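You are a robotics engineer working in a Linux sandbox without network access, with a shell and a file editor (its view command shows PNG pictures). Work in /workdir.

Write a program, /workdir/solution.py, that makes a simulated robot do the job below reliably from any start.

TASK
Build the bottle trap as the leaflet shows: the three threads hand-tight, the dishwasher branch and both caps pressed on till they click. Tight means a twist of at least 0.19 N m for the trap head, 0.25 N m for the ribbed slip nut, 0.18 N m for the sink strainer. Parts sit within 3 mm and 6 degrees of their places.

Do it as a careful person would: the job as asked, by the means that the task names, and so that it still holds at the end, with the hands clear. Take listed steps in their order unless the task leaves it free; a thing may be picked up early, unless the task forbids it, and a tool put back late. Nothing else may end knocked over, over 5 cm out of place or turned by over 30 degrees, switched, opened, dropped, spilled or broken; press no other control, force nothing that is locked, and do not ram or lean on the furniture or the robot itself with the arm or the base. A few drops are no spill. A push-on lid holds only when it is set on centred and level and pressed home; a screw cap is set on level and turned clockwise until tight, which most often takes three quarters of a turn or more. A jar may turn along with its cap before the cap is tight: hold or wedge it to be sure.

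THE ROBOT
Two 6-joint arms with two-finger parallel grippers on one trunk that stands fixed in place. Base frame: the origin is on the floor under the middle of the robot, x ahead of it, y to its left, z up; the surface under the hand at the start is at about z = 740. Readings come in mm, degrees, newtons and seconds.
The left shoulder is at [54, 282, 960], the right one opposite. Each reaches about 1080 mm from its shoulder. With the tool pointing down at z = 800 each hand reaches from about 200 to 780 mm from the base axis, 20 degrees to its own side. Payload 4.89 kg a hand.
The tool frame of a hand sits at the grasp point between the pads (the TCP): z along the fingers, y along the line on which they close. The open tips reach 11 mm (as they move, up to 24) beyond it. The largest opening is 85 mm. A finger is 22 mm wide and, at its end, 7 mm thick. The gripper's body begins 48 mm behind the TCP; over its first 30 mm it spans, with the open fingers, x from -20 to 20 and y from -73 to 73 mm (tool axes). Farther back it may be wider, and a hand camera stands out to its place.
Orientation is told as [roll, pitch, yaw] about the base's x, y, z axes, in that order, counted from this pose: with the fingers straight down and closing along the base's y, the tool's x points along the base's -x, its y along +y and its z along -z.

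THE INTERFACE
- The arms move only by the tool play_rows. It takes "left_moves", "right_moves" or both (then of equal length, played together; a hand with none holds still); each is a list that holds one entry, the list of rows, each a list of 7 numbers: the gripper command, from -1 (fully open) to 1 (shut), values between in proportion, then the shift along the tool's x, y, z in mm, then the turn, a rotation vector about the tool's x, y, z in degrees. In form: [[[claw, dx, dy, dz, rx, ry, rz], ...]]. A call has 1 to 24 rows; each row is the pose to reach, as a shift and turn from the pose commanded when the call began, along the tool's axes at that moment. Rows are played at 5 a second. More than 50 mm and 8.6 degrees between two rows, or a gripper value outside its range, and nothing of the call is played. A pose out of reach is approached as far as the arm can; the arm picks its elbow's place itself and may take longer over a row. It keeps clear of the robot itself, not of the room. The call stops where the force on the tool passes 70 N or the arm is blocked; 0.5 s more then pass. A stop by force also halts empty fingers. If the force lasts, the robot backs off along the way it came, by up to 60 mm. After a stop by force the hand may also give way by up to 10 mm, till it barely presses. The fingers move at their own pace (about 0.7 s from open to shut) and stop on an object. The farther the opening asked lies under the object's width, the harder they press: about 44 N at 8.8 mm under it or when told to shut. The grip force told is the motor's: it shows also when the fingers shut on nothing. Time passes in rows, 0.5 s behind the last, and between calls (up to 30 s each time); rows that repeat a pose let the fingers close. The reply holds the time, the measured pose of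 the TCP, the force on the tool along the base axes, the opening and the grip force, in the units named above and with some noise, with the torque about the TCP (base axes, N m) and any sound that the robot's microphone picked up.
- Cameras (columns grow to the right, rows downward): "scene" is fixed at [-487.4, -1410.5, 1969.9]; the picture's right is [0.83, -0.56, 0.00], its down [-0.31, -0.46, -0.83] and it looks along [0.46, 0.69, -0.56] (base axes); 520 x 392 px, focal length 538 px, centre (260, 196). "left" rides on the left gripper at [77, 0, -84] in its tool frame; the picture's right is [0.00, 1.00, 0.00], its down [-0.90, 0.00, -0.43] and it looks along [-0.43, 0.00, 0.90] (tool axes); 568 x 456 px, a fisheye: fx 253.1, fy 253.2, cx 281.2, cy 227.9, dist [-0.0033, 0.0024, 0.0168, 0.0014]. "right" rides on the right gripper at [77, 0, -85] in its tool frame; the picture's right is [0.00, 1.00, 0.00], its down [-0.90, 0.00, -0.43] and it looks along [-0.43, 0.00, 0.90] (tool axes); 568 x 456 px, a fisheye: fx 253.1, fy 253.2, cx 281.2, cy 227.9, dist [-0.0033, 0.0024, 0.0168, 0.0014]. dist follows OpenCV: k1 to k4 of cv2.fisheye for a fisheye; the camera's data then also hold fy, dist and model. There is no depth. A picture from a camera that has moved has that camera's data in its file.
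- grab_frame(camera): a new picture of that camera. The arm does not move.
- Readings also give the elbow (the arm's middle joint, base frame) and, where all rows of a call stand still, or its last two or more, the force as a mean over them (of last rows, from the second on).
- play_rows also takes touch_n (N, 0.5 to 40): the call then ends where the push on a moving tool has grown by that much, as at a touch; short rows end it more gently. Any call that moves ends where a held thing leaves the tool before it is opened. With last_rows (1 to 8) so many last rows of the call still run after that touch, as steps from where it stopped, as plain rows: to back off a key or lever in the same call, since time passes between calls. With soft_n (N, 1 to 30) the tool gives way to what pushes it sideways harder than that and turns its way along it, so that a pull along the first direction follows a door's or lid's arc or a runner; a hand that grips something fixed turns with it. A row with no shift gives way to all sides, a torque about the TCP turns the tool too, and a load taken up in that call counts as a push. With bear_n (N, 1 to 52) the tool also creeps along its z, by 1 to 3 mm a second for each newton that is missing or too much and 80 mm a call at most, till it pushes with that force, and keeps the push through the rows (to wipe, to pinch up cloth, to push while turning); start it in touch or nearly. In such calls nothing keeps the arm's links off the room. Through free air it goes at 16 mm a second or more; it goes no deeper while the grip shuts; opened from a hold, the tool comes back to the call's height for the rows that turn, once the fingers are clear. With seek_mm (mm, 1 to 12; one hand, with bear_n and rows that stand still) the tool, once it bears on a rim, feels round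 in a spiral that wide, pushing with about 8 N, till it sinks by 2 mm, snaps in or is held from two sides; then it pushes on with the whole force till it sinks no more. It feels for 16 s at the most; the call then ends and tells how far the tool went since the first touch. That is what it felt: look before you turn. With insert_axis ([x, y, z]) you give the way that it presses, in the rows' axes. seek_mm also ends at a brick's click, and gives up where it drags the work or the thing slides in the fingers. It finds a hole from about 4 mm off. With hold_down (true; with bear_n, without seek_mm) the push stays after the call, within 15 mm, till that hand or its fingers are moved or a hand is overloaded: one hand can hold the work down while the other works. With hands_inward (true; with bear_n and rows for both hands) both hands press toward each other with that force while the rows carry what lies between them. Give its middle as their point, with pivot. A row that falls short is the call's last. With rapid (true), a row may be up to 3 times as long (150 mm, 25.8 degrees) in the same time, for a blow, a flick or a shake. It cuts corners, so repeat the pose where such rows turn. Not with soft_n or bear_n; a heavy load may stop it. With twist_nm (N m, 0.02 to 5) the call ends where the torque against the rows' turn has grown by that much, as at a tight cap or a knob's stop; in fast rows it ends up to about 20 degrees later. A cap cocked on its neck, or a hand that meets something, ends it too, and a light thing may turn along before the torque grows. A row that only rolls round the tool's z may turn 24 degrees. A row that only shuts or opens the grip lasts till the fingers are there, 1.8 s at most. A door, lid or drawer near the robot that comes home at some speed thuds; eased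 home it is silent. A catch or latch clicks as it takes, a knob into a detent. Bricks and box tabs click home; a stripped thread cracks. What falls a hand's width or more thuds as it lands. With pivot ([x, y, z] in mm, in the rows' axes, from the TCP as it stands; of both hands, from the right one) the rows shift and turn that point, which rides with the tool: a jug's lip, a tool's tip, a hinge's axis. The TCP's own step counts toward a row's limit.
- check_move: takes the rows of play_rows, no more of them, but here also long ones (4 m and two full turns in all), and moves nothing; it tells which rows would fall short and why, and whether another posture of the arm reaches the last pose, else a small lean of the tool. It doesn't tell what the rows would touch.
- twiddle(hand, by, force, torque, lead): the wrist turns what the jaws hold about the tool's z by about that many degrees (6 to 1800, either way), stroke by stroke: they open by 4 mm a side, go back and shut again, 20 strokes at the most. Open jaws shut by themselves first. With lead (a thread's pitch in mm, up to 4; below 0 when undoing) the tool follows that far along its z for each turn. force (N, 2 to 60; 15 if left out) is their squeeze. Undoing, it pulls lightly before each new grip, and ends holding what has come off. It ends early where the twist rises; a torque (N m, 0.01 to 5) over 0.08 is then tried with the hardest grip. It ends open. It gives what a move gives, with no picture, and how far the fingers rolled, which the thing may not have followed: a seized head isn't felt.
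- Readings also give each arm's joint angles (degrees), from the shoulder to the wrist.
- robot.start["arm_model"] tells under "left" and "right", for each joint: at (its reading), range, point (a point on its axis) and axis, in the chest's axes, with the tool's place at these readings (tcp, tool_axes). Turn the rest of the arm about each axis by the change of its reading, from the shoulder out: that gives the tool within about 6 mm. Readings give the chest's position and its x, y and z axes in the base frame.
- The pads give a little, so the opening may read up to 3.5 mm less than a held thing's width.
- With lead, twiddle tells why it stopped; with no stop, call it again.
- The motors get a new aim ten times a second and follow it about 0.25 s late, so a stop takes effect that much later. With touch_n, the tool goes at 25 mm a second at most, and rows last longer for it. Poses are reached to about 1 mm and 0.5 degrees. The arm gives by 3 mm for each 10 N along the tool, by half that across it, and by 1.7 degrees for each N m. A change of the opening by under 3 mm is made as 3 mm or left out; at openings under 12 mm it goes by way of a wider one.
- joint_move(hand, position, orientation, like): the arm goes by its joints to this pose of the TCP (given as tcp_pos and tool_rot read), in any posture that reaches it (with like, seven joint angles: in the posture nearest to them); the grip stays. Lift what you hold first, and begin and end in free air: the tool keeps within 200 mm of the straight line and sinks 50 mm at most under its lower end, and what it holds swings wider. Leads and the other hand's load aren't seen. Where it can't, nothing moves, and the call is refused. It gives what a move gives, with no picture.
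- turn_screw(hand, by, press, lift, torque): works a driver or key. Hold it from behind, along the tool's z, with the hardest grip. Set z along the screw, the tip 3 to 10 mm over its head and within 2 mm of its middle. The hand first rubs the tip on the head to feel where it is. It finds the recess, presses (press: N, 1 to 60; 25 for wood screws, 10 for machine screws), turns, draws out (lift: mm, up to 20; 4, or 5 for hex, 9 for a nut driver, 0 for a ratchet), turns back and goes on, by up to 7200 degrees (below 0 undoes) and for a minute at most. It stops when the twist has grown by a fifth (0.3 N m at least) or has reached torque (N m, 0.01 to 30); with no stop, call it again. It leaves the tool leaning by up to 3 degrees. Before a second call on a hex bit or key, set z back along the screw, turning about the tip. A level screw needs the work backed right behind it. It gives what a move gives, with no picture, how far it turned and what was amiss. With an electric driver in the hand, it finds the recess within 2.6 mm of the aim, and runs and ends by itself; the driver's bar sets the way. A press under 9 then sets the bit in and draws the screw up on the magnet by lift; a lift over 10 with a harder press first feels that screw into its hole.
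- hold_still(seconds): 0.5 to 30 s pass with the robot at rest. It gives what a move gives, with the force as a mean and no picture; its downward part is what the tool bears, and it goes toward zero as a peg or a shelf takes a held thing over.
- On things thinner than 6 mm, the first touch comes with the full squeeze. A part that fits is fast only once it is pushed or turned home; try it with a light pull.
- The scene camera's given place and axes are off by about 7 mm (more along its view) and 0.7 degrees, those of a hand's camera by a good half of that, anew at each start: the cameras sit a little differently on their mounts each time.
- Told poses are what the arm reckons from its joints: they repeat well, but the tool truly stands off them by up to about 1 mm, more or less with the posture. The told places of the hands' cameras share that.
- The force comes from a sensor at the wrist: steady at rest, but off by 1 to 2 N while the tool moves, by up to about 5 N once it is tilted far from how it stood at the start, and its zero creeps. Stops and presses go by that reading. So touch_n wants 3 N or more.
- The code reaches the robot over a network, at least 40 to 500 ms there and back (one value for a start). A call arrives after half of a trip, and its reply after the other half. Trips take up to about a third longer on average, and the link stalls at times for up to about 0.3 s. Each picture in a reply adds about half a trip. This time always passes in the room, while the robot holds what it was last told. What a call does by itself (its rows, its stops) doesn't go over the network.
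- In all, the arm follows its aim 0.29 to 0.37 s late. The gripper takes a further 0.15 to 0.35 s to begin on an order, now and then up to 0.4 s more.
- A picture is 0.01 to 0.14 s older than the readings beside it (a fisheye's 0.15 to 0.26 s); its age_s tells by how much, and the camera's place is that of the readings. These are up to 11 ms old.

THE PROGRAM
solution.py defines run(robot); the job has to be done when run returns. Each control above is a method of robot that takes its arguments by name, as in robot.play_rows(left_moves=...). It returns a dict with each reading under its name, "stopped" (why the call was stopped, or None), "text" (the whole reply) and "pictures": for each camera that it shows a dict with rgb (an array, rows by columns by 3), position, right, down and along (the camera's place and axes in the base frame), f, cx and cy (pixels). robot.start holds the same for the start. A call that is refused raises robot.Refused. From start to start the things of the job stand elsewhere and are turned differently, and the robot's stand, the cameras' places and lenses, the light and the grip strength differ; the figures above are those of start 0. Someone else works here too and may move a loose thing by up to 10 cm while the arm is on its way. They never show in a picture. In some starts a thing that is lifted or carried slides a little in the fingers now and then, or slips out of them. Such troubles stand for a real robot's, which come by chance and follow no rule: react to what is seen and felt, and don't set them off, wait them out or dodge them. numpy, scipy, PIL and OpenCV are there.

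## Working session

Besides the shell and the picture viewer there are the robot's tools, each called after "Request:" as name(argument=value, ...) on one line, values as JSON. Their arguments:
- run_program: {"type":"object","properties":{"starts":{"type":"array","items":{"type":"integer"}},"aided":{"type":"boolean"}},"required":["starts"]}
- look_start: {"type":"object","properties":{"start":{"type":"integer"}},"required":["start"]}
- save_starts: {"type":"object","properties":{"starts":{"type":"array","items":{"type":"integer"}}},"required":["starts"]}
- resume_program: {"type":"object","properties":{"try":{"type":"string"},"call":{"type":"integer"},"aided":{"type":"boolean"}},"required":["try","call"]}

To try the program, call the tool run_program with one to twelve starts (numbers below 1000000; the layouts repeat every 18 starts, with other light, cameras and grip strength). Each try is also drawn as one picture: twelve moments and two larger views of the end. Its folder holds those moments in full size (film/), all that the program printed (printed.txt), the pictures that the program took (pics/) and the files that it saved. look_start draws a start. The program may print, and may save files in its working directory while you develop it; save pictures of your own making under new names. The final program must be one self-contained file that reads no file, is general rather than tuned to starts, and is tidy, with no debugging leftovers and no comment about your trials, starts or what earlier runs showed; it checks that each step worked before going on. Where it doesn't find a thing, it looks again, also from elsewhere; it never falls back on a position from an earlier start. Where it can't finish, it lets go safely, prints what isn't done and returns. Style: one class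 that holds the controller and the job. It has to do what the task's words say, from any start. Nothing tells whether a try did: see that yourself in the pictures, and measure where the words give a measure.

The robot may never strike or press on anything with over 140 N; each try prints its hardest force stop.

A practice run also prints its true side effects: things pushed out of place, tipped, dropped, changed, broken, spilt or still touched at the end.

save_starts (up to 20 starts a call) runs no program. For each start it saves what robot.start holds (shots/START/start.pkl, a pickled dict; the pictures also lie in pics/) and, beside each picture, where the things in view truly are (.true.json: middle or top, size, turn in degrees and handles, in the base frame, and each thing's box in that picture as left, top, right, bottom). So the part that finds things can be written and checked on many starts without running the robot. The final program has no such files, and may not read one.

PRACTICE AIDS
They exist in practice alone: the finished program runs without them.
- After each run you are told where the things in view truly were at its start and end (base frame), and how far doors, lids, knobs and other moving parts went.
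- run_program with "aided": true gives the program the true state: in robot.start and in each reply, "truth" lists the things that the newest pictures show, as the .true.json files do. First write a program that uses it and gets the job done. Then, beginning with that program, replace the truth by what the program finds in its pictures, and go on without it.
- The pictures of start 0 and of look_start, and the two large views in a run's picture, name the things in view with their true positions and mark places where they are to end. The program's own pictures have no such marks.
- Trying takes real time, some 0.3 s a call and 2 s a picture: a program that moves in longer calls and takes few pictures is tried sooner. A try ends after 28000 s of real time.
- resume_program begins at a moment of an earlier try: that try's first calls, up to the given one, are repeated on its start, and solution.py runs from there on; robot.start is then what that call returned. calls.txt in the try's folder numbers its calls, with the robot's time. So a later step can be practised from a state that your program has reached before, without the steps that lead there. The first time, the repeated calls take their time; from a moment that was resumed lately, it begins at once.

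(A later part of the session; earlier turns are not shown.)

```bash
cd /workdir; cat dev/src/7_grasp.py; cat /tmp/r9.py; cat /tmp/r6.py
```

```text
    # ---------------------------------------------------------------- taking and putting down

    def serves(self, hand, part, place):
        """Whether a hand can look at a part at this place, take it and lift it clear."""
        return self.reachable(hand, (at_height(place, 960 + 0.6 * part.rods[:, 5].max()), down(0)))

    def grasp_room(self, part, grasp, p, R, floor=6):
        """The room round the open hand, on its way in to this grasp of a part at this pose."""
        q, Q = p + R @ grasp.p, R @ grasp.R
        points = hand_points(grasp.opening) @ Q.T + q
        if not self.reachable(part.hand, (q, Q), (q - 60 * Q[:, 2], Q)):
            return -1
        return min(self.clearance(points - back * Q[:, 2], part.name, floor=floor) for back in (0, 22, 45))

    @staticmethod
    def encloses(part, grasp):
        """Whether the open hand gets round the part, and only its pads touch it as they shut."""
        return all(distance(hand_points(gap) @ grasp.R.T + grasp.p - back * grasp.R[:, 2], part.rods).min() > spare
                   for gap, back, spare in ((grasp.width, 0, -0.6), (grasp.opening, 0, 3), (grasp.opening, 20, 3)))

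    @staticmethod
    def axial_grasp(part):
        return Record(p=(part.grip[0] + tip(part.grip[1])) * UP, R=down(0))

    def top_grasp(self, part, room=3):
        """The best grasp along the part's axis with so much room, as a tool pose in the part's frame; None if there is none."""
        tips, width, squeeze = part.grip
        tips = tips if self.on_peg(part, part.p) and tilt(part.R) < 6 else max(tips, 1.5)
        present, grasps = bearing(-self.aim[part.hand][1][:, 0]), []
        for yaw in range(0, 360, 15):
            for spare in (14, 8):
                grasp = Record(p=(tips + tip(width)) * UP, R=down(yaw), width=width, squeeze=squeeze, opening=width + spare)
                grasp.room = min(self.grasp_room(part, grasp, part.p, part.R), 20)
                if grasp.room < room or distance(hand_points(grasp.opening) @ grasp.R.T + grasp.p, part.rods).min() < 2:
                    continue
                grasp.merit = min(grasp.room, 12) + 0.2 * grasp.room + 0.4 * spare
                if part.aim is None:
                    grasp.merit -= 0.01 * abs(wrap(bearing(part.R @ heading(yaw)) - present))
                else:       # with its side pipe away from the camera, the part does not hide its seat
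                    grasp.merit += 4 * heading(yaw)[0] - 30 * (not self.mount_poses(part.fitter, part, self.load(part, grasp)))
                grasps.append(grasp)
        return next((grasp for grasp in sorted(grasps, key=lambda g: -g.merit)
                     if self.route(part.hand, *self.approach(part, grasp))), None)

    def side_grasps(self, part, lean, by_rim):
        """Grasps across the part's axis by which it can be put down at this lean: the best for each slant of the tool to
        that axis, each with the part's attitude then. They take a long stretch of it between level jaws or else, by_rim,
        its widest rim, with the jaws tipped and shifted to miss a side pipe."""
        heights = np.arange(0.5, part.rods[:, 5].max())
        main = part.rods[~part.rods[:, [0, 1, 3, 4]].any(1)]
        radius = np.where((heights[:, None] > main[:, 2]) & (heights[:, None] < main[:, 5]), main[:, 6], 0).max(1)
        level, steepest = np.cross(part.R[:, 2], UP), min(55 + 0.6 * heights[-1], 92)
        stations = [heights[radius == radius.max()].mean()] if by_rim else heights[-1] - np.array([0, 3, 5, 7, 9.5, 12, 18, 40])
        depths, asides = ((5, 7, 10), (-5, 0, 5)) if by_rim else ((2, 5, 9, 14), [0])
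        sides = (level, -level) if np.linalg.norm(level) > 0.2 else map(heading, range(0, 360, 45))
        for across, tipped, slant in product(sides, (-20, 0, 20) if by_rim else [0], range(-150, 151, 10)):
            R, found = turn(UP, bearing(across @ part.R) - 90 + tipped) @ down(0, slant), []
            if (part.R @ R)[2, 2] > -0.4 or abs(abs(slant) - lean) > steepest:
                continue
            attitude = turn(R[:, 1], lean * np.sign(np.cross(R[:, 2], R[:, 1]) @ UP + 1e-9))
            ground = (rims(part.rods) @ attitude[2]).min()
            for station, depth, aside in product(stations, depths, asides):
                x, _, z = ((heights - station)[:, None] * R[2]).T
                under = radius * (abs(x - aside) < 11) * (z < depth - 1) * (z > depth - 34)
                width, line = 2 * under.max(), (under > under.max() - 0.5).sum()
                if width == 0 or line < 8 and not by_rim:
                    continue
                grasp = Record(p=station * UP + R @ [aside, 0, depth - tip(width)], R=R, width=width, opening=width + 12,
                               squeeze=min(part.grip[2] + 1, 10))
                if ((hand_points(width) @ R.T + grasp.p) @ attitude[2]).min() > ground and self.encloses(part, grasp):
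                    grasp.room = self.grasp_room(part, grasp, part.p, part.R)
                    grasp.merit = min(grasp.room, 12) + 0.4 * min(line, 20) + 0.3 * depth - 0.1 * abs(abs(slant) - 50)
                    grasp.merit -= 0.1 * abs(aside) + 0.02 * abs(tipped)
                    found += [(grasp, attitude)] * bool(grasp.room > 6)
            yield from sorted(found, key=lambda option: -option[0].merit)[:2]

    def loose_grasps(self, part):
        """Grasps with level jaws by which a part can be carried off as it lies: across one of its rods, or by its ends."""
        length, holds = part.rods[:, 5].max(), []
        if length < 70 and abs(part.R[2, 2]) < 0.2:
            holds += [(part.p + part.R[:, 2] * length / 2, bearing(part.R[:, 2]) + yaw, length) for yaw in (90, 270)]
        for rod in placed(part.rods, part.p, part.R):
            axis = rod[3:6] - rod[:3]
            yaws = range(0, 360, 30) if abs(unit(axis)[2]) > 0.8 else (bearing(axis), bearing(-axis))
            if axis @ axis > 60:
                holds += [(rod[:3] + share * axis, yaw, 2 * rod[6]) for share in (0.15, 0.5, 0.85) for yaw in yaws]
        for (point, yaw, width), lean, dip in product(holds, range(-60, 61, 20), (4.5, 9)):
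            R = down(yaw, lean)
            p = point - dip * UP - R @ [-11 * np.sign(R[2, 0].round(2)), 0, tip(width)]
            grasp = Record(p=(p - part.p) @ part.R, R=part.R.T @ R, width=width, opening=width + 10, squeeze=part.grip[2])
            if self.encloses(part, grasp):
                grasp.room = self.grasp_room(part, grasp, part.p, part.R, floor=3.5)
                off_centre = np.linalg.norm(point - part.p - part.R @ middle(part.rods))
                grasp.merit = min(grasp.room, 8) + 0.6 * dip + 0.1 * width - 0.1 * off_centre - 0.05 * abs(lean)
                if grasp.room > 4:
                    yield grasp

    @staticmethod
    def load(part, grasp):
        """A part as it will sit in the hand: its pose in the tool frame, and where it came from."""
        return Record(part=part, grasp=grasp, p=-grasp.R.T @ grasp.p, R=grasp.R.T, origin=Record(p=part.p, R=part.R))

    @staticmethod
    def approach(part, grasp, back=45):
        return part.p + part.R @ (grasp.p - back * grasp.R[:, 2]), part.R @ grasp.R

    def free_spots(self, part, near):
        """Places on the board near this point, with room to the trap, the other things and the table's edge: the best few."""
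        spots = [self.stand.p + self.stand.R @ [x, y, 0] for x in range(-165, 70, 15) for y in range(-315, 316, 15)
                 if np.hypot(x, y) > 150 and not (abs(x) < 90 and -190 < y < 0)]
        spots = [spot for spot in spots if all(self.serves(hand, part, spot) for hand in {part.hand, part.fitter})]
        rods = np.vstack([*self.things(part.name), self.pegs()])
        ahead = np.array(spots)[:, 0] - self.stand.p[0]
        room = np.min([distance(np.array(spots) + 10 * UP, rods), LEAFLET[0][0] - ahead, ahead - OFF_TABLE[0][0] + 10], 0)
        best = []
        for i in np.argsort(0.08 * apart(np.array(spots), near) - np.minimum(room, 95)):
            if len(best) < 5 and all(apart(spots[i], other) > 50 for other in best):
                best.append(spots[i])
        return best

    def resting_place(self, load, start, attitude=np.eye(3)):
        """Where and how turned to put down a load that is carried from start, leaning as in this attitude; None if nowhere.
        A part that is laid on its side is best taken again if its top points to the robot; a side pipe, which may
        topple it, should point away from the table's edge."""
        part, places = load.part, []
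        grasp, outside = Record(p=-load.R.T @ load.p, R=load.R.T, opening=load.grasp.opening), skin(part.rods)
        for rank, spot in enumerate(self.free_spots(part, load.origin.p)):
            for yaw in range(0, 360, 30):
                R = turn(UP, yaw) @ attitude
                points = outside @ R.T
                p = spot - at_height(R @ middle(part.rods[:1]), points[:, 2].min())
                if apart(p, load.origin.p) < 30 and np.trace(R.T @ load.origin.R) > 2.8:       # that would change nothing
                    continue
                room = min(self.grasp_room(part, grasp, p, R), 14)
                around = room > 6 and self.clearance((points + p)[points[:, 2] + p[2] > BOARD + 6], part.name, floor=99)
                if around > 12:
                    merit = room - 2 * rank + min(around, 40) / 4
                    merit -= 5 * (1 + R[0, 2]) if tilt(R) > 45 else (part.aim is not None) * (1 - R[0, 0])
                    places.append(Record(p=p, R=R, merit=merit - 0.01 * np.linalg.norm(rotvec(start[1].T @ R @ grasp.R))))
            if len(places) > 5 and max(place.merit for place in places) > 20 - 2 * rank:
                break
        return next((place for place in sorted(places, key=lambda place: -place.merit)[:8]
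                     if self.route(part.hand, place.p + place.R @ grasp.p + 40 * UP, place.R @ grasp.R, start, load)), None)

    def take(self, part, grasp, views):
        """Looks once more from just above the part, then goes down by touch and grips it."""
        hand = part.hand
        self.gap[hand] = min(grasp.opening, 85)
        self.travel(hand, *self.approach(part, grasp))
        view, others, give = self.snap(hand), self.things(part.name), 1 if tilt(part.R) > 1 else 0.01
        check = self.fit(part, part.p, part.R, [view], [6, 6, 0.1, give, give, 3], others, shift=5)
        moved = apart(self.approach(check, grasp, 0)[0], self.approach(part, grasp, 0)[0])
        if check.support < 0.3 or moved > 8:
            raise RuntimeError("it is no longer where it was")
        if moved < 3.5:
            check = self.fit(part, part.p, part.R, views + [view], [3, 3, 0.1, give, give, 2], others, shift=1)
        part.p, part.R = check.p, check.R
        self.review([view], part.p, part.name)
        if self.grasp_room(part, grasp, part.p, part.R) < 1.5:
            raise RuntimeError("something has come in the way")
        self.go(hand, *self.approach(part, grasp, 25))
        if self.go(hand, *self.approach(part, grasp, 0), step=5, touch_n=5):
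            raise RuntimeError("the fingers met something on the way to it")
        self.close_on(part, grasp)
        self.held[hand], part.p = self.load(part, grasp), None

    def pick(self, part, grasp, views):
        self.take(part, grasp, views)
        self.shift(part.hand, 14 * UP, step=4)
        if not self.gripping(part.hand):
            raise RuntimeError("it did not come up with the hand")
        self.shift(part.hand, 30 * UP, step=15)

    def pinch(self, hand):
        """The grip force, as a mean of several readings."""
        readings = []
        for _ in range(4):
            self.stay(hand, rows=1)
            readings.append(self.now[hand + "_finger_force"])
            if readings[0] > 1.3:
                break
        return np.mean(readings)

    def gripping(self, hand):
        if self.held[hand].part.way == "soft":
            return self.pinch(hand) > 0.17
        return self.now[hand + "_finger_gap"] > self.gap[hand] + 1.5

    def close_on(self, part, grasp):
        """Shuts the jaws on a part. A rubber ring is pinched just so far that it holds, yet stays round and free of its peg."""
        hand, ask = part.hand, grasp.width - grasp.squeeze
        if part.way != "soft":
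            if abs(self.grip(hand, ask) - grasp.width) < 3.5 and self.now[hand + "_finger_force"] > 5:
                return
        for _ in range(16 * (part.way == "soft")):
            self.grip(hand, ask)
            force = self.pinch(hand)
            if 0.22 < force < 0.7:
                return
            ask += 0.33 * ((force > 1.2) - (force < 0.5) * 1)
            self.grip(hand, grasp.width + 5)
        raise RuntimeError("the jaws did not get hold of it")

    def let_go(self, hand, back=45):
        """Opens the jaws a little and draws the hand back along its axis."""
        held, (p, R) = self.held[hand], self.pose(hand)
        if held:
            held.part.p, held.part.R, self.held[hand] = p + R @ held.p, R @ held.R, None
            held.part.last = Record(p=held.part.p, R=held.part.R)
        self.aim[hand] = p, self.aim[hand][1]
        self.grip(hand, held.grasp.opening if held else self.now[hand + "_finger_gap"] + 10)
        way = [p - d * R[:, 2] for d in range(10, back + 5, 5) if self.joints(hand, p - (d + 10) * R[:, 2], R) is not None]
        if way:
            self.go(hand, way[0], step=5)
            self.go(hand, way[-1], step=20)

    def put_down(self, hand, place):
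        """Lowers what the hand holds to a resting place till it touches, presses it level and lets go."""
        held = self.held[hand]
        R = place.R @ held.R.T
        p = place.p - R @ held.p
        self.travel(hand, p + 40 * UP, R)
        self.go(hand, p + 8 * UP, step=15, touch_n=5) or self.go(hand, p - 6 * UP, step=1.5, touch_n=3)
        if held.part.way != "soft":
            self.shift(hand, -2 * UP, step=1)
        self.let_go(hand)

    def relocate(self, part, views, options):
        """Moves a part to a free spot by the best of these options, each a grasp and the attitude to put it down in.
        Returns whether there was room for any."""
        plans = []
        for grasp, attitude in sorted(options, key=lambda option: -option[0].merit)[:20]:
            if len(plans) < 3 and self.route(part.hand, *self.approach(part, grasp)):
                p, R = self.approach(part, grasp, 0)
                place = self.resting_place(self.load(part, grasp), (p + 44 * UP, R), attitude)
                plans += [(grasp, place)] * bool(place)
        if plans:
            grasp, place = max(plans, key=lambda plan: plan[0].merit + plan[1].merit)
            self.pick(part, grasp, views)
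            self.put_down(part.hand, place)
        return bool(plans)

    def stand_up(self, part, views):
        """Turns a part upright by taking it at a slant and putting it down at another. One that is upside down is first
        laid on its side."""
        leans = (90,) if tilt(part.R) > 135 else (0, 10)
        return any(self.relocate(part, views, self.side_grasps(part, lean, by_rim))
                   for by_rim, lean in product((False, True), leans))

    def carry_off(self, part, views):
        return self.relocate(part, views, [(grasp, part.R) for grasp in self.loose_grasps(part)])

    def shift_about(self, part, views):
        """Gets a part that can't be taken from above into a better pose or place, with either hand."""
        for way, part.hand in product((self.stand_up, self.carry_off), (part.hand, OTHER[part.hand])):
            self.park(OTHER[part.hand])
            if way(part, views):
                return True
        return False

    def clear_round(self, part):
        """Moves the nearest loose part away from one that can't be taken. Returns whether there is one near."""
        points = skin(placed(part.rods, part.p, part.R))
        gaps = {other.name: distance(points, placed(other.rods, other.p, other.R)).min() for other in self.parts.values()
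                if other is not part and other.p is not None and not other.on and not self.on_peg(other, other.p)}
        return any(gaps[name] < 70 and self.persist(self.parts[name], self.move_away, 2) for name in sorted(gaps, key=gaps.get))

    def fetch(self, part, make_room=True):
        """Gets a part into the hand that is to fit it, held along its axis; by way of the other hand if need be."""
        for _ in range(8):
            views = self.locate(part)
            grasp = tilt(part.R) < 40 and self.top_grasp(part)
            if not grasp:
                if self.shift_about(part, views) or make_room and self.clear_round(part):
                    continue
                raise RuntimeError("there is no room to take it")
            self.pick(part, grasp, views)
            if part.hand == part.fitter:
                return
            self.set_aside(part.hand)
        raise RuntimeError("it does not stay upright")

    def set_aside(self, hand):
        """Puts what the hand holds upright on a free spot of the board, or else back where it was."""
        self.put_down(hand, self.resting_place(self.held[hand], self.aim[hand]) or self.held[hand].origin)

import sys; sys.path.insert(0,'/tmp')
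from r6 import *
for run,sets in (('047_start317',(((555,559),[635,-190,779.]),((578,582,585),[620,-235,770.]),((633,636),[520,-230,770.]),((1556,1559,1562),[520,-230,770.]))),('047_start313',(((1344,1347),[660,115,779.]),((1875,1879,1883),[677,134,770.])))):
  c,b=setup(run,'dishwasher branch')
  if '313' in run: c.parts['sink strainer'].p=np.array([581,53,752.]); c.parts['sink strainer'].R=np.eye(3)
  for ids,near in sets:
    views=[c.pic(i) for i in ids]
    found=c.detect(b,views,c.things(b.name),near=np.array(near))
    for q in found[:2]: print(ids,desc(b,q))
    b.p,b.R=found[0].p,found[0].R; c.settle(b,views); print('  ->',desc(b,b))
    if tilt(b.R)>40: print(c.stand_up(b,[]))
import sys; sys.path.insert(0,'/workdir/dev')
from replay import *
def setup(run,name):
    c=Replay(run); b=c.parts[name]
    for q in c.parts.values():
        able=c.mount_poses(q.hand,q,c.load(q,c.axial_grasp(q))); q.fitter=q.hand if able else OTHER[q.hand]
    for q in c.parts.values():
        if q is b: break
        q.p,q.R=c.seat(q); q.done=q.on=True
    c.aim['left']=(np.array([430,430,1080.]),down(0)); b.hand='right'
    c.pick=lambda part,g,views:print('  grasp',np.round(g.p,1),'slant',round(angle(g.R[:,2],-UP)),g.width,round(g.room,1))
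    c.put_down=lambda hand,place:print('  place',np.round(place.p),round(tilt(place.R)),round(place.merit,1))
    return c,b
if __name__=='__main__':
  c,b=setup('047_start317','dishwasher branch')
  for ids,near in (((578,582,585),[620,-235,770.]),((633,636),[520,-230,770.])):
    views=[c.pic(i) for i in ids]
    found=c.detect(b,views,c.things(b.name),near=np.array(near))
    for q in found[:2]: print(ids,desc(b,q))
    b.p,b.R=found[0].p,found[0].R; c.settle(b,views); print('  ->',desc(b,b))
    for lean in (0,10):
        for g,a in c.side_grasps(b,lean): print(lean,round(angle(g.R[:,2],-UP)),np.round(g.p,1),round(g.merit,1),round(g.room,1),bool(c.route('right',*c.approach(b,g))))
    print(c.stand_up(b,[]))
```

```bash
cd /workdir; cat dev/src/4_vision.py; cat dev/replay.py
```

```text
    # ---------------------------------------------------------------- seeing

    def snap(self, hand):
        self.stay(hand)
        return self.view(hand, self.robot.grab_frame(camera=hand)["pictures"][hand])

    def view(self, hand, picture):
        """A picture made ready: which pixels show the room, its tones for finding edges and its hues for finding parts."""
        tcp, R = self.pose(hand)
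        view = Record(hand=hand, tcp=tcp, R=R, position=np.array(picture["position"]), dist=list(picture["dist"]),
                      axes=np.array([picture["right"], picture["down"], picture["along"]]),
                      f=np.array([picture["f"], picture["fy"]]), centre=np.array([picture["cx"], picture["cy"]]))
        rgb = cv2.GaussianBlur(picture["rgb"].astype(np.float32), (0, 0), 0.6) + 8
        height, width = rgb.shape[:2]
        free = cv2.circle(np.zeros((height, width), np.uint8), (width // 2, height // 2), 280, 1, -1)
        paint(free, self.project(view, finger_corners(self.now[hand + "_finger_gap"]) @ R.T + tcp), 0)
        view.free = cv2.erode(free, np.ones((5, 5)), borderValue=0)
        view.wood = np.median(rgb[height // 8:height // 2, width // 4:-width // 4].reshape(-1, 3), 0)
        rgb /= self.wood.get(hand, view.wood)
        view.tones = rgb @ np.array([[0.33, -1.2, 1.5], [0.34, -1.2, -1.5], [0.33, 2.4, 0]], np.float32)
        view.hues = np.log(rgb) @ np.array([[1 / 3, 1, -0.5], [1 / 3, -1, -0.5], [1 / 3, 0, 1]], np.float32)
        background = cv2.medianBlur(np.clip(view.hues[..., 2] * 400 + 128, 68, 140).astype(np.uint8), 61)
        view.hues[..., 2] -= background / np.float32(400) - 0.32
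        return view

    def eye(self, view):
        return view.position + self.mount[view.hand][:3] @ view.axes

    def project(self, view, points):
        c = (points - self.eye(view)) @ (turn(self.mount[view.hand][3:]) @ view.axes).T
        r = np.hypot(c[..., 0], c[..., 1]) + 1e-9
        theta = np.minimum(np.arctan2(r, c[..., 2]), 1.4)
        theta = theta * np.polyval([*view.dist[::-1], 1], theta ** 2)
        return c[..., :2] * (theta / r)[..., None] * view.f + view.centre

    def sample(self, view, image, grid):
        return cv2.remap(image, self.project(view, grid).astype(np.float32), None, cv2.INTER_LINEAR)

    def visible(self, view, points, rods):
        pixel = np.clip(self.project(view, points).round().astype(int), 0, np.array(view.free.shape[::-1]) - 1)
        return (view.free[pixel[:, 1], pixel[:, 0]] > 0) & ~hidden(points, self.eye(view), rods)

    def edges(self, view, rods, others, reach, shift):
        """Pairs points of the outline with edges within reach pixels, after a common shift of up to shift pixels."""
        points, tangents = outline(rods, self.eye(view))
        seen = self.visible(view, points, np.vstack([rods, *others]))
        if seen.sum() < 8:
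            return None
        points, pixel = points[seen], self.project(view, points[seen])
        normal = unit(self.project(view, points + 0.1 * tangents[seen]) - pixel)[:, ::-1] * [1, -1]
        span = np.ceil(1.5 * shift + 2.5 * reach + 1)
        steps = np.arange(-span, span + 0.1, 0.5)
        lines = cv2.remap(view.tones, (pixel[:, None] + steps[:, None] * normal[:, None]).astype(np.float32), None,
                          cv2.INTER_CUBIC, borderMode=cv2.BORDER_REPLICATE)
        slope = np.linalg.norm(np.gradient(lines, 0.5, axis=1), axis=2)
        slope = slope / (slope + 0.08)
        rows = np.arange(len(points))
        shifts = normal @ np.mgrid[-shift:shift + 0.1, -shift:shift + 0.1].reshape(2, -1)
        ridge = slope - cv2.blur(slope, (13, 1))
        expected = shifts[:, ridge[rows[:, None], np.round(2 * (shifts + span)).astype(int)].sum(0).argmax()]
        peak = (slope[:, 1:-1] >= slope[:, :-2]) & (slope[:, 1:-1] > slope[:, 2:])
        k = 1 + (slope[:, 1:-1] * peak * np.exp(-0.5 * ((steps[1:-1] - expected[:, None]) / reach) ** 2)).argmax(1)
        a, b, c = slope[rows, k - 1], slope[rows, k], slope[rows, k + 1]
        offset = steps[k] + np.clip(0.25 * (a - c) / (a - 2 * b + c - 1e-9), -0.25, 0.25)
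        weight = np.clip((b - 0.15) / 0.4, 0, 1) * np.exp(-0.5 * ((offset - expected) / (1.5 * reach)) ** 2)
        return Record(view=view, points=points, normal=normal, target=(pixel * normal).sum(1) + offset, weight=weight,
                      support=weight * (abs(offset) < 1))

    def fit(self, part, p, R, views, spread, others=(), shift=4, axes=np.eye(3), mount=None):
        """Fits a part's outline to the pictures. spread tells how far its place (mm) and its turn (degrees) may be off,
        along these axes. With mount, that hand's camera is corrected too. support is the share of outline seen."""
        mid = middle(part.rods)
        centre, R0 = p + R @ mid, R
        x, scale = (np.r_[np.zeros(6), self.mount[mount]], np.r_[spread, 4, 4, 4, 0.5, 0.5, 0.5]) if mount else \
            (np.zeros(6), np.array(spread))

        def misses(x):
            if mount:
                self.mount[mount] = x[6:]
            Q = turn(x[3:6]) @ R0
            e = np.concatenate([np.sqrt(m.weight) * ((self.project(m.view, m.local @ Q.T + centre + x[:3]) * m.normal).sum(1)
                                                     - m.target) for m in matches])
            return np.r_[e / (1 + (e / (0.7 * reach)) ** 2) ** 0.25, 1.5 * np.r_[x[:3] @ axes, x[3:6] @ axes, x[6:]] / scale]

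        for i, reach in enumerate((2, 2, 1.5, 1, 1) if mount else (2, 1.5, 1, 1)):
            matches = [m for m in (self.edges(v, placed(part.rods, p, R), others, reach, shift * (i == 0)) for v in views) if m]
            if not matches:
                return Record(p=p, R=R, support=0)
            for m in matches:
                m.local = (m.points - p) @ R - mid
            for _ in range(2):
                e = misses(x)
                slopes = np.array([(misses(x + 1e-3 * u) - e) / 1e-3 for u in np.eye(len(x))]).T
                x = x - np.linalg.lstsq(slopes, e, rcond=None)[0]
            misses(x)
            R = turn(x[3:6]) @ R0
            p = centre + x[:3] - R @ mid
        return Record(p=p, R=R, support=np.concatenate([m.support for m in matches]).mean())

    def likeness(self, part, view):
        """How well each pixel has the part's colour, from -1 to 1."""
        low, high = np.array(COLOURS[part.colour]).T
        hues = view.hues.copy()
        if part.colour in ("dark", "black"):
            hues[..., 2] += 0.25 * np.clip(-hues[..., 0] - 0.6, 0, 0.8)
        return np.clip((np.minimum(hues - low, high - hues) / [0.2, 0.07, 0.06]).min(2), -1, 1).astype(np.float32)

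    def region(self, view, corners):
        """The pixels within a flat piece of the fixture."""
        corners = self.stand.p + np.array(corners) @ self.stand.R.T
        border = np.concatenate([np.linspace(a, b, 20) for a, b in zip(np.roll(corners, 1, 0), corners)])
        return cv2.fillPoly(np.zeros_like(view.free), [self.project(view, border).round().astype(np.int32)], 1) > 0

    def evidence(self, part, view, others):
        """The likeness outside the known things, and a second layer that tells where that is.
        On the stand's plate only what differs from the plate counts."""
        likeness, seen = self.likeness(part, view), view.free.copy()
        for rods in others:
            paint(seen, self.project(view, rims(rods)), 0)
        seen[self.region(view, LEAFLET) | self.region(view, OFF_TABLE)] = 0
        plate = self.region(view, np.array(PLATE) * [1.03, 1.03, 1]) & (seen > 0)
        if plate.any():
            change = (view.hues[plate] - np.median(view.hues[plate], 0)) / [0.4, 0.15, 0.25]
            change = change[:, 0] if part.colour == "pale" else np.linalg.norm(change, axis=1)
            likeness[plate] = np.minimum(likeness[plate], np.clip(2 * change - 2, -0.5, 1))
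        return np.dstack([np.where(seen, likeness, np.minimum(likeness, 0) * view.free), seen]).astype(np.float32)

    def match(self, part, views, centre, ground, turns, reach):
        """Slides the part's silhouette, resting on the ground in each of these turns, over the evidence.
        Gives the best score, middle and turn."""
        mid = middle(part.rods)
        shapes = [placed(part.rods, -R @ mid, R) for R in turns]
        centre = at_height(centre, ground - lowest(shapes[0]) + 8 * self.on_peg(part, centre))
        standing_tall = shapes[0][0, 5] > 60
        top = np.array([0, 0, shapes[0][0, 5] - 15]) * standing_tall
        cell = np.clip(np.linalg.norm(rims(shapes[0]), axis=2).max() / 16, 1, 3) if not standing_tall else 2
        n, scores = int(reach / cell), 0
        for view, evidence in views:
            eye, plane = self.eye(view), centre + top

            def flat(rods, inner=False):
                points = rims(rods, inner) + centre
                points = eye + (points - eye) * (plane[2] - eye[2]) / np.minimum(points[..., 2:] - eye[2], -30)
                return (points - plane)[..., 1::-1] / cell

            m = int(max(abs(flat(rods)).max() for rods in shapes) + 4)
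            steps = np.arange(-m - n, m + n + 1) * cell
            image = self.sample(view, evidence[..., 0], plane + np.dstack(np.broadcast_arrays(steps[:, None], steps, 0)))
            layers = []
            for rods in shapes:
                body = np.zeros((2 * m + 1, 2 * m + 1), np.float32)
                paint(body, flat(rods) + m, 1)
                band = cv2.dilate(body, np.ones((5, 5))) - body
                if standing_tall:       # lower down it mirrors the board's colour
                    body[:] = 0
                    paint(body, flat(np.array([post(rods[0, 6], top[2] - 15, top[2] + 15)])) + m, 1)
                elif len(rods) == 1 and 1 < rods[0, 5] < 15:
                    paint(body, flat(rods, inner=True)[:, 16:] + m, 0)
                layers.append(cv2.matchTemplate(image, body / body.sum() - band / band.sum(), cv2.TM_CCORR) / 2)
            scores = scores + np.array(layers) / len(views)
        i, j, k = np.unravel_index(scores.argmax(), scores.shape)
        return scores.max(), centre + [(j - n) * cell, (k - n) * cell, 0], turns[i]

    def seeds(self, part, views, near):
        """Places on the table that show the part's colour, for a ring all round them, the likeliest first."""
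        grid = self.stand.p + np.dstack(np.broadcast_arrays(np.arange(-230, 220, 4.0)[:, None], np.arange(-600, 540, 4.0), 0))
        heat, radii = 0, 4 * np.hypot(*np.mgrid[-8:9, -8:9])
        wall = abs(radii - part.rods[0, 6] + 4) < 5
        kernel = 2 * wall / wall.sum() - ~wall / (~wall).sum()
        for z in (4, 12) if part.ring else (12, 35, 150)[:2 + (part.rods[0, 5] > 100)]:
            total = sum(self.sample(view, evidence, grid + z * UP) * np.exp(-(apart(grid, view.position) / 300) ** 2)[..., None]
                        for view, evidence in views)
            share = total[..., 0] / (total[..., 1] + 0.3)
            heat = np.maximum(heat, cv2.filter2D(np.maximum(share, 0), -1, kernel) if part.ring else
                              cv2.GaussianBlur(np.maximum(share, 0), (0, 0), min(part.rods[:, 6].max() / 8, 3)))
        peaks = (heat == maximum_filter(heat, 13)) & (heat > 0.08) & (near is None or apart(grid, near) < 150)
        return list(grid[peaks][np.argsort(-heat[peaks])[:12]]) + ([] if near is None else [near])

    def propped(self, part, pose, views, others):
        """The part leaning on a step or on something beside it, if there is any and that fits clearly better."""
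        mid, best = middle(part.rods), pose
        centre, reach = pose.p + pose.R @ mid, np.linalg.norm(rims(part.rods) - mid, axis=2).max()
        around = at_height(centre, BOARD + 8) + reach * np.array([heading(way) for way in range(0, 360, 20)])
        if np.ptp(self.level(around)) > 0 or self.clearance(around, part.name, floor=99) < 3:
            for way in range(0, 360, 60):
                R = turn(heading(way), 22) @ pose.R
                leaning = self.fit(part, centre - R @ mid, R, views, [5, 5, 6, 12, 12, 12], others, shift=3)
                if leaning.support > max(best.support, pose.support + 0.08):
                    best = leaning
        return best

    def detect(self, part, views, others, near=None):
        """The poses in which the part may rest in these pictures, the best first. quality adds colour and outline."""
        views = [(view, self.evidence(part, view, others)) for view in views]
        mid, rough, found = middle(part.rods), [], []
        for seed in self.seeds(part, views, near):
            best = sorted(views, key=lambda v: apart(v[0].position, seed)
                          - 500 * self.sample(*v, seed[None, None] + 20 * UP)[0, 0, 1])[:3]
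            levels = set(self.level(seed + 22 * np.array([heading(way) for way in range(0, 360, 45)])))
            rests = list(product([(0, 0)] + part.rests, levels))
            if len(levels) > 1 and len(part.rods) < 3 and not part.ring:
                rests.append((LEANING[0], min(levels)))
            for (lean, roll), ground in rests:
                yaws = range(0, 180 if lean == 90 else 360, 20) if part.aim is not None or lean % 180 else [0]
                turns = [turn(UP, yaw) @ turn(LEFT, lean) @ turn(UP, roll) for yaw in yaws]
                score, centre, R = self.match(part, best, seed, ground, turns, 15 + abs(part.rods[:, :6]).max() / 2.5)
                if not any(np.linalg.norm(centre - p) < 6 and Q[2, 2] == R[2, 2] and np.trace(Q.T @ R) > 2.7
                           for _, p, Q, *_ in rough):
                    rough.append((score, centre, R, ground, best, len(yaws) > 1))
        for _, centre, R, ground, best, turning in sorted(rough, key=lambda r: -r[0])[:8]:
            for fan in (6, 2):
                turns = [turn(UP, fan * k) @ R for k in range(-2 * turning, 2 * turning + 1)]
                score, centre, R = self.match(part, best, centre, ground, turns, 12)
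            give = 8 if 1 < tilt(R) < 179 else 0.01
            pose = self.fit(part, centre - R @ mid, R, [view for view, _ in best], [9, 9, 3, give, give, 8], others, shift=3)
            if pose.support < 0.55 and score > 0.25 and len(found) < 3:
                pose = self.propped(part, pose, [view for view, _ in best], others)
            pose.score, pose.quality = score, score + pose.support
            found.append(pose)
        return sorted(found, key=lambda pose: -pose.quality)

"""offline replay of an unaided run's pictures"""
from off import *
import json,os
class Replay(TrapBuilder):
    def __init__(s,run):
        super().__init__(Record(start=pickle.load(open('/workdir/shots/0/start.pkl','rb'))))
        s.dir=glob.glob(f'/workdir/runs/{run}*')[0]+'/pics/'
        s.ids=sorted((int(f.split('_')[0]),f[:-4]) for f in os.listdir(s.dir) if f.endswith('.png') and not f.startswith('000'))
        s.rel={h:np.array([json.load(open(s.dir+f'000_{h}.json'))[k] for k in('right','down','along')])@down(0) for h in SIDES}
        s.i=0; s.live=True
        st=f'/tmp/st_{run}.pkl'
        if os.path.exists(st):
            d=pickle.load(open(st,'rb')); s.mount,s.wood,s.stand=d[:3]
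            for n,(p,R) in d[3].items(): s.parts[n].p,s.parts[n].R=p,R
        else:
            s.survey(); pickle.dump((s.mount,s.wood,s.stand,{n:(q.p,q.R) for n,q in s.parts.items()}),open(st,'wb'))
    def pic(s,i,gap=85):
        name=dict(s.ids)[i]; h=name.split('_')[1]; j=json.load(open(s.dir+name+'.json'))
        u,_,w=np.linalg.svd(np.array([j['right'],j['down'],j['along']]).T@s.rel[h]); R=u@w
        tcp=np.array(j['position'])-R@CAMERA; s.aim[h]=(tcp,R)
        return mkview(s,dict(j,hand=h,rgb=cv2.imread(s.dir+name+'.png')[...,::-1].copy(),R=R,tcp=tcp,gap=gap))
    def snap(s,hand):
        v=s.pic(s.ids[s.i][0]); s.i+=1; assert v.hand==hand,(s.i,hand); return v
    def go(s,*a,**k): pass
    shift=travel=park=stay=roll=play=go
def desc(part,q):
    up=q.R[2]; return f"c={np.round(centre(part,q.p,q.R),1)} tilt={tilt(q.R):.0f} xz={np.degrees(np.arcsin(q.R[2,0])):.0f} yaw={bearing(q.R[:,0]):.0f} sup={getattr(q,'support',0):.2f} score={getattr(q,'score',0):.2f}"
```

```bash
cd /workdir; cat dev/src/9_job.py; cat /tmp/r10.py; cat /tmp/v.py
```

```text
    # ---------------------------------------------------------------- the job

    def tint(self, part, pose, views, others):
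        """How far the visible sides and rims of a part at this pose have its colour, from -1 to 1."""
        rods = placed(part.rods, pose.p, pose.R)
        walls = rods.copy()
        walls[:, 6] = (rods[:, 6] + np.where(rods[:, 7] > 0, rods[:, 7], 0.4 * rods[:, 6])) / 2
        points, shades = np.vstack([skin(rods), rims(walls).reshape(-1, 3)]), []
        for view in views:
            facing = hidden(points - unit(self.eye(view) - points) * 2.5, self.eye(view), rods)
            seen = points[self.visible(view, points, np.vstack([rods, *others])) & facing]
            shades += list(self.sample(view, self.likeness(part, view), seen[None])[0]) if len(seen) else []
        return np.mean(shades) if shades else -1

    def inspect(self, part):
        """Looks for the part on the trap. Returns the pictures and whether it is home."""
        seat, R = self.seat(part)
        views = self.look_at(part.hand, seat + part.rods[:, 5].max() * UP, elevation=50, near=165)
        others, poses = self.things(part.name), []
        part.fast |= part.way == "press" and "snap" in self.sounds
        for rise in [0] if part.aim is not None and part.fast else np.arange(0, part.heights[0] - part.heights[2] + 9, 4):
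            for yaw in [0] if part.aim is None else range(-12, 22, 3) if part.fast else range(0, 360, 8):
                pose = self.fit(part, seat + rise * UP, turn(UP, yaw) @ R, views, [3, 3, 2, 3, 3, 6], others, shift=3)
                pose.tint = self.tint(part, pose, views, others)
                pose.quality = pose.support + 0.5 * min(pose.tint, 0.3) + 0.15 * (rise == 0) + 0.12 * (abs(wrap(yaw)) < 18)
                poses.append(pose)
        best = max(poses, key=lambda pose: pose.quality)
        if not (part.threaded or part.fast) and (best.support < 0.3 or best.tint < -0.2):
            part.on, part.p = False, None
            raise RuntimeError("it is not on the trap")
        part.p, part.R = best.p, best.R
        home = apart(best.p + best.R[:, 2] * part.grip[0], seat) < 4 and abs(best.p[2] - seat[2]) < 2.8 and tilt(best.R) < 5
        if home:
            level = self.fit(part, at_height(best.p, seat[2]), swing(best.R[:, 2], UP) @ best.R, views,
                             [3, 3, 0.1, 0.01, 0.01, 3], others, shift=1)
            part.p, part.R = level.p, level.R
        elif part.fast:
            part.p, part.R = seat, R
        return views, part.fast if part.way in ("screw", "press") else home

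    def recover(self, part):
        """After a mishap: the hands come away from the work, and a part still held is put down safely."""
        for hand in SIDES:
            self.aim[hand], held = self.pose(hand), self.held[hand]
            if held and not part.threaded and self.gripping(hand):
                if part.on:
                    self.lift_off(part)
                self.set_aside(hand)
            elif hand == part.hand or tilt(-self.aim[hand][1]) > 10:
                self.let_go(hand, back=45 if hand == part.hand else 120)
                if held and not part.threaded:
                    part.on = apart(part.p, self.seat(part)[0]) < 60
                    lost = part.on or apart(held.origin.p, self.seat(part)[0]) < 10
                    part.p, part.R = (None, None) if lost else (held.origin.p, held.origin.R)

    def persist(self, part, step, tries):
        """Tries a step with a part till it tells that it is done, recovering from each mishap. Returns whether it is."""
        mishap = False
        for _ in range(tries):
            try:
                if mishap:
                    self.recover(part)
                mishap = False
                if step(part):
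                    return True
            except RuntimeError as trouble:
                print(f"The {part.name}: {trouble}.")
                mishap, part.mishaps = True, part.mishaps + 1
        self.recover(part)
        return False

    def install(self, part):
        """One step of the leaflet, from wherever the part is. Returns whether that is settled: it is seen to be done,
        or it is the branch and goes home without a click."""
        if not part.on:
            self.sounds = ""
            self.fetch(part)
            self.put_on(part)
        views, part.done = self.inspect(part)
        if part.done and part.name == "trap head":
            self.turn_home(part)
            return part.done
        if part.done and part.name in ("dishwasher branch", "sink strainer"):
            return self.true_up(part, views)
        if part.done or part.aim is not None and part.pressed > 1:
            return True
        print(f"The {part.name} is not home yet.")
        if part.way == "press" and not part.pressed and part.p[2] < BOARD + part.heights[1] + 3 and tilt(part.R) < 6:
            self.press(part)
            return False
        self.take_again(part, views)
        if part.threaded:
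            self.screw(part)
        else:
            self.lift_off(part)
            self.put_on(part)
        return False

    def take_again(self, part, views):
        """Takes hold of a part that sits on the trap."""
        grasp = self.top_grasp(part)
        if not grasp:
            raise RuntimeError("there is no room to take it")
        self.take(part, grasp, views)

    def shortfall(self, part):
        """How many degrees, clockwise, the part's side pipe stands short of its place."""
        return wrap(bearing(part.R[:, 0]) - bearing(self.seat(part)[1][:, 0]))

    def wrench(self, head, degrees, **options):
        """Turns the head by its body, where the fingers have more hold than on its neck."""
        neck, head.grip = head.grip, BODY_GRIP
        try:
            self.take_again(head, [])
        finally:
            head.grip = neck
        self.stay(head.hand, bear_n=8)
        self.roll(head.hand, degrees, 1, bear_n=8, **options)
        self.let_go(head.hand)

    def turn_home(self, head):
        """Brings the side pipe of the tight head to its place. The thread ends a whole number of turns from where it
        began, so a head that stays askew is unscrewed, to be set on anew."""
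        for _ in range(2):
            if self.shortfall(head) > 1.8:
                self.wrench(head, self.shortfall(head) + 2.5, twist_nm=0.55)
                self.inspect(head)
        if abs(self.shortfall(head)) > 2.3:
            print(f"The trap head is tight, but stands {abs(self.shortfall(head)):.0f} degrees askew.")
            if head.redone < 2:
                head.redone, head.fast, head.done = head.redone + 1, False, False
                self.wrench(head, -24)
                self.take_again(head, [])
                self.unscrew(head)
                self.let_go(head.hand)
                head.threaded = False

    def true_up(self, top, views):
        """The branch spins freely with the tube. Where it has come askew, it is turned back by the topmost part that
        is fast on it. Returns whether there was no need to."""
        branch, cap = self.parts["dishwasher branch"], self.parts["spigot cap"]
        if cap.done:
            offset, others = (cap.p - branch.p) @ branch.R, self.things(branch.name, cap.name)
            both = Record(rods=np.vstack([branch.rods, placed(cap.rods, offset, np.eye(3))]))
            poses = [self.fit(both, branch.p, turn(UP, yaw) @ branch.R, views, [2, 2, 0.1, 0.01, 0.01, 4], others, shift=2)
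                     for yaw in range(-15, 16, 3)]
            branch.R = max(poses, key=lambda pose: pose.support).R
            cap.p = branch.p + branch.R @ offset
        short = self.shortfall(branch) + BRANCH_GIVE * top.threaded
        if abs(short) < 1.6:
            return True
        print(f"The dishwasher branch stands {abs(short):.0f} degrees askew.")
        top.redone += 1
        if top.redone <= 2:
            self.take_again(top, [])
            self.roll(top.hand, short, 1)
            self.let_go(top.hand)
        return top.redone > 2

    def take_off(self, part):
        part.done, part.pressed = False, 0
        if part.on:
            self.take_again(part, self.inspect(part)[0])
            if part.threaded:
                self.unscrew(part)
            part.fast = False
            self.lift_off(part)
            self.set_aside(part.hand)
        return True

    def turn_tube_over(self):
        """The branch clicks on to only one end of the tube: goes back to that step, to do it with the other end up."""
        print("The branch does not click: the tube is taken out to be turned over.")
        for name in ("dishwasher branch", "ribbed slip nut", "slip washer", "dip tube"):
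            if not self.persist(self.parts[name], self.take_off, 5):
                raise RuntimeError(f"the {name} would not come off")
        tube = self.parts["dip tube"]
        tube.last.p, tube.last.R = self.end_over_end(tube, tube.last)

    def move_away(self, part):
        self.fetch(part, make_room=False)
        self.set_aside(part.hand)
        return True

    def make_room(self):
        """Moves loose parts away from where the growing trap would be in the way of taking them."""
        order = list(self.parts.values())
        for i, part in enumerate(order):
            if part.p is None or part.done or part.ring or apart(part.p, self.stand.p) > 190:
                continue
            self.planned = [placed(earlier.rods, *self.seat(earlier)) for earlier in order[:i] if not earlier.done]
            swept = skin(placed(part.rods, part.p, part.R))
            in_the_way = ((apart(swept, self.stand.p) < 105) & (swept[:, 2] > BOARD + 70)).any()
            blocked = tilt(part.R) < 40 and not self.top_grasp(part, room=8)
            self.planned = []
            if in_the_way or blocked:
                self.persist(part, self.move_away, 4)

    def assemble(self):
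        """Goes through the steps of the leaflet that are not done yet. Returns the part that would not go on, if any."""
        for part in self.parts.values():
            if not part.done:
                if part.name == "trap head":
                    self.make_room()
                self.persist(part, self.install, 10)
                if not part.done:
                    return part
        return None

    def build(self):
        try:
            self.survey()
            for part in self.parts.values():
                able = self.mount_poses(part.hand, part, self.load(part, self.axial_grasp(part)))
                part.fitter = part.hand if able else OTHER[part.hand]
            stuck = self.assemble()
            if stuck is self.parts["dishwasher branch"] and stuck.pressed > 1:
                self.turn_tube_over()
                self.assemble()
        except (RuntimeError, LookupError, self.robot.Refused) as trouble:
            print(f"Stopped: {trouble}.")
        for hand in SIDES:
            try:
                if self.held[hand]:
                    self.set_aside(hand)
                if self.stand.p is not None:
                    self.park(hand)
            except RuntimeError as trouble:
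                print(f"The {hand} hand stays where it is: {trouble}.")
        left = [name for name, part in self.parts.items() if not part.done]
        print("Not done: " + ", ".join(left) + "." if left else "The bottle trap is built.")


def run(robot):
    TrapBuilder(robot).build()
import sys; sys.path.insert(0,'/workdir/dev')
from off import *
G=pickle.load(open('/tmp/groups.pkl','rb')); name=sys.argv[1]; t0=time.time(); out=[]
for g in G:
    g=g if isinstance(g,dict) else dict(zip(('run','name','views','take'),g))
    if g['name']!=name or time.time()-t0>110: continue
    c,v=restore(g['views'][-1]); views=[mkview(c,p) for p in g['views'][:2]]; b=c.parts[name]; T=g['views'][-1]['T'].get(name)
    if T is None: continue
    f=c.detect(b,views,c.things(name),near=np.array(T['centre'],float))
    b.p,b.R=f[0].p,f[0].R; c.settle(b,views)
    out.append(f"{tilt(b.R):.0f}/{T['tilt']}:{np.linalg.norm(centre(b,b.p,b.R)-T['centre']):.1f}")
print(name,len(out),' '.join(out))
import sys,json,numpy as np
from PIL import Image,ImageDraw
run=sys.argv[1]; ids=sys.argv[2].split(',')
import glob
ims=[]
for i in ids:
    p=glob.glob(f'/workdir/runs/{run}/pics/{int(i):03d}_*.png')[0]
    im=Image.open(p).convert('RGB').crop((110,60,450,400)); ImageDraw.Draw(im).text((4,4),i,fill=(255,255,0)); ims.append(im)
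    j=json.load(open(p[:-3]+'json')); print(i,j['position'],j['along'])
n=int(sys.argv[3]); W=Image.new('RGB',(340*n,340*((len(ims)+n-1)//n)))
for k,im in enumerate(ims): W.paste(im,(340*(k%n),340*(k//n)))
W.save('/tmp/v.png')
```

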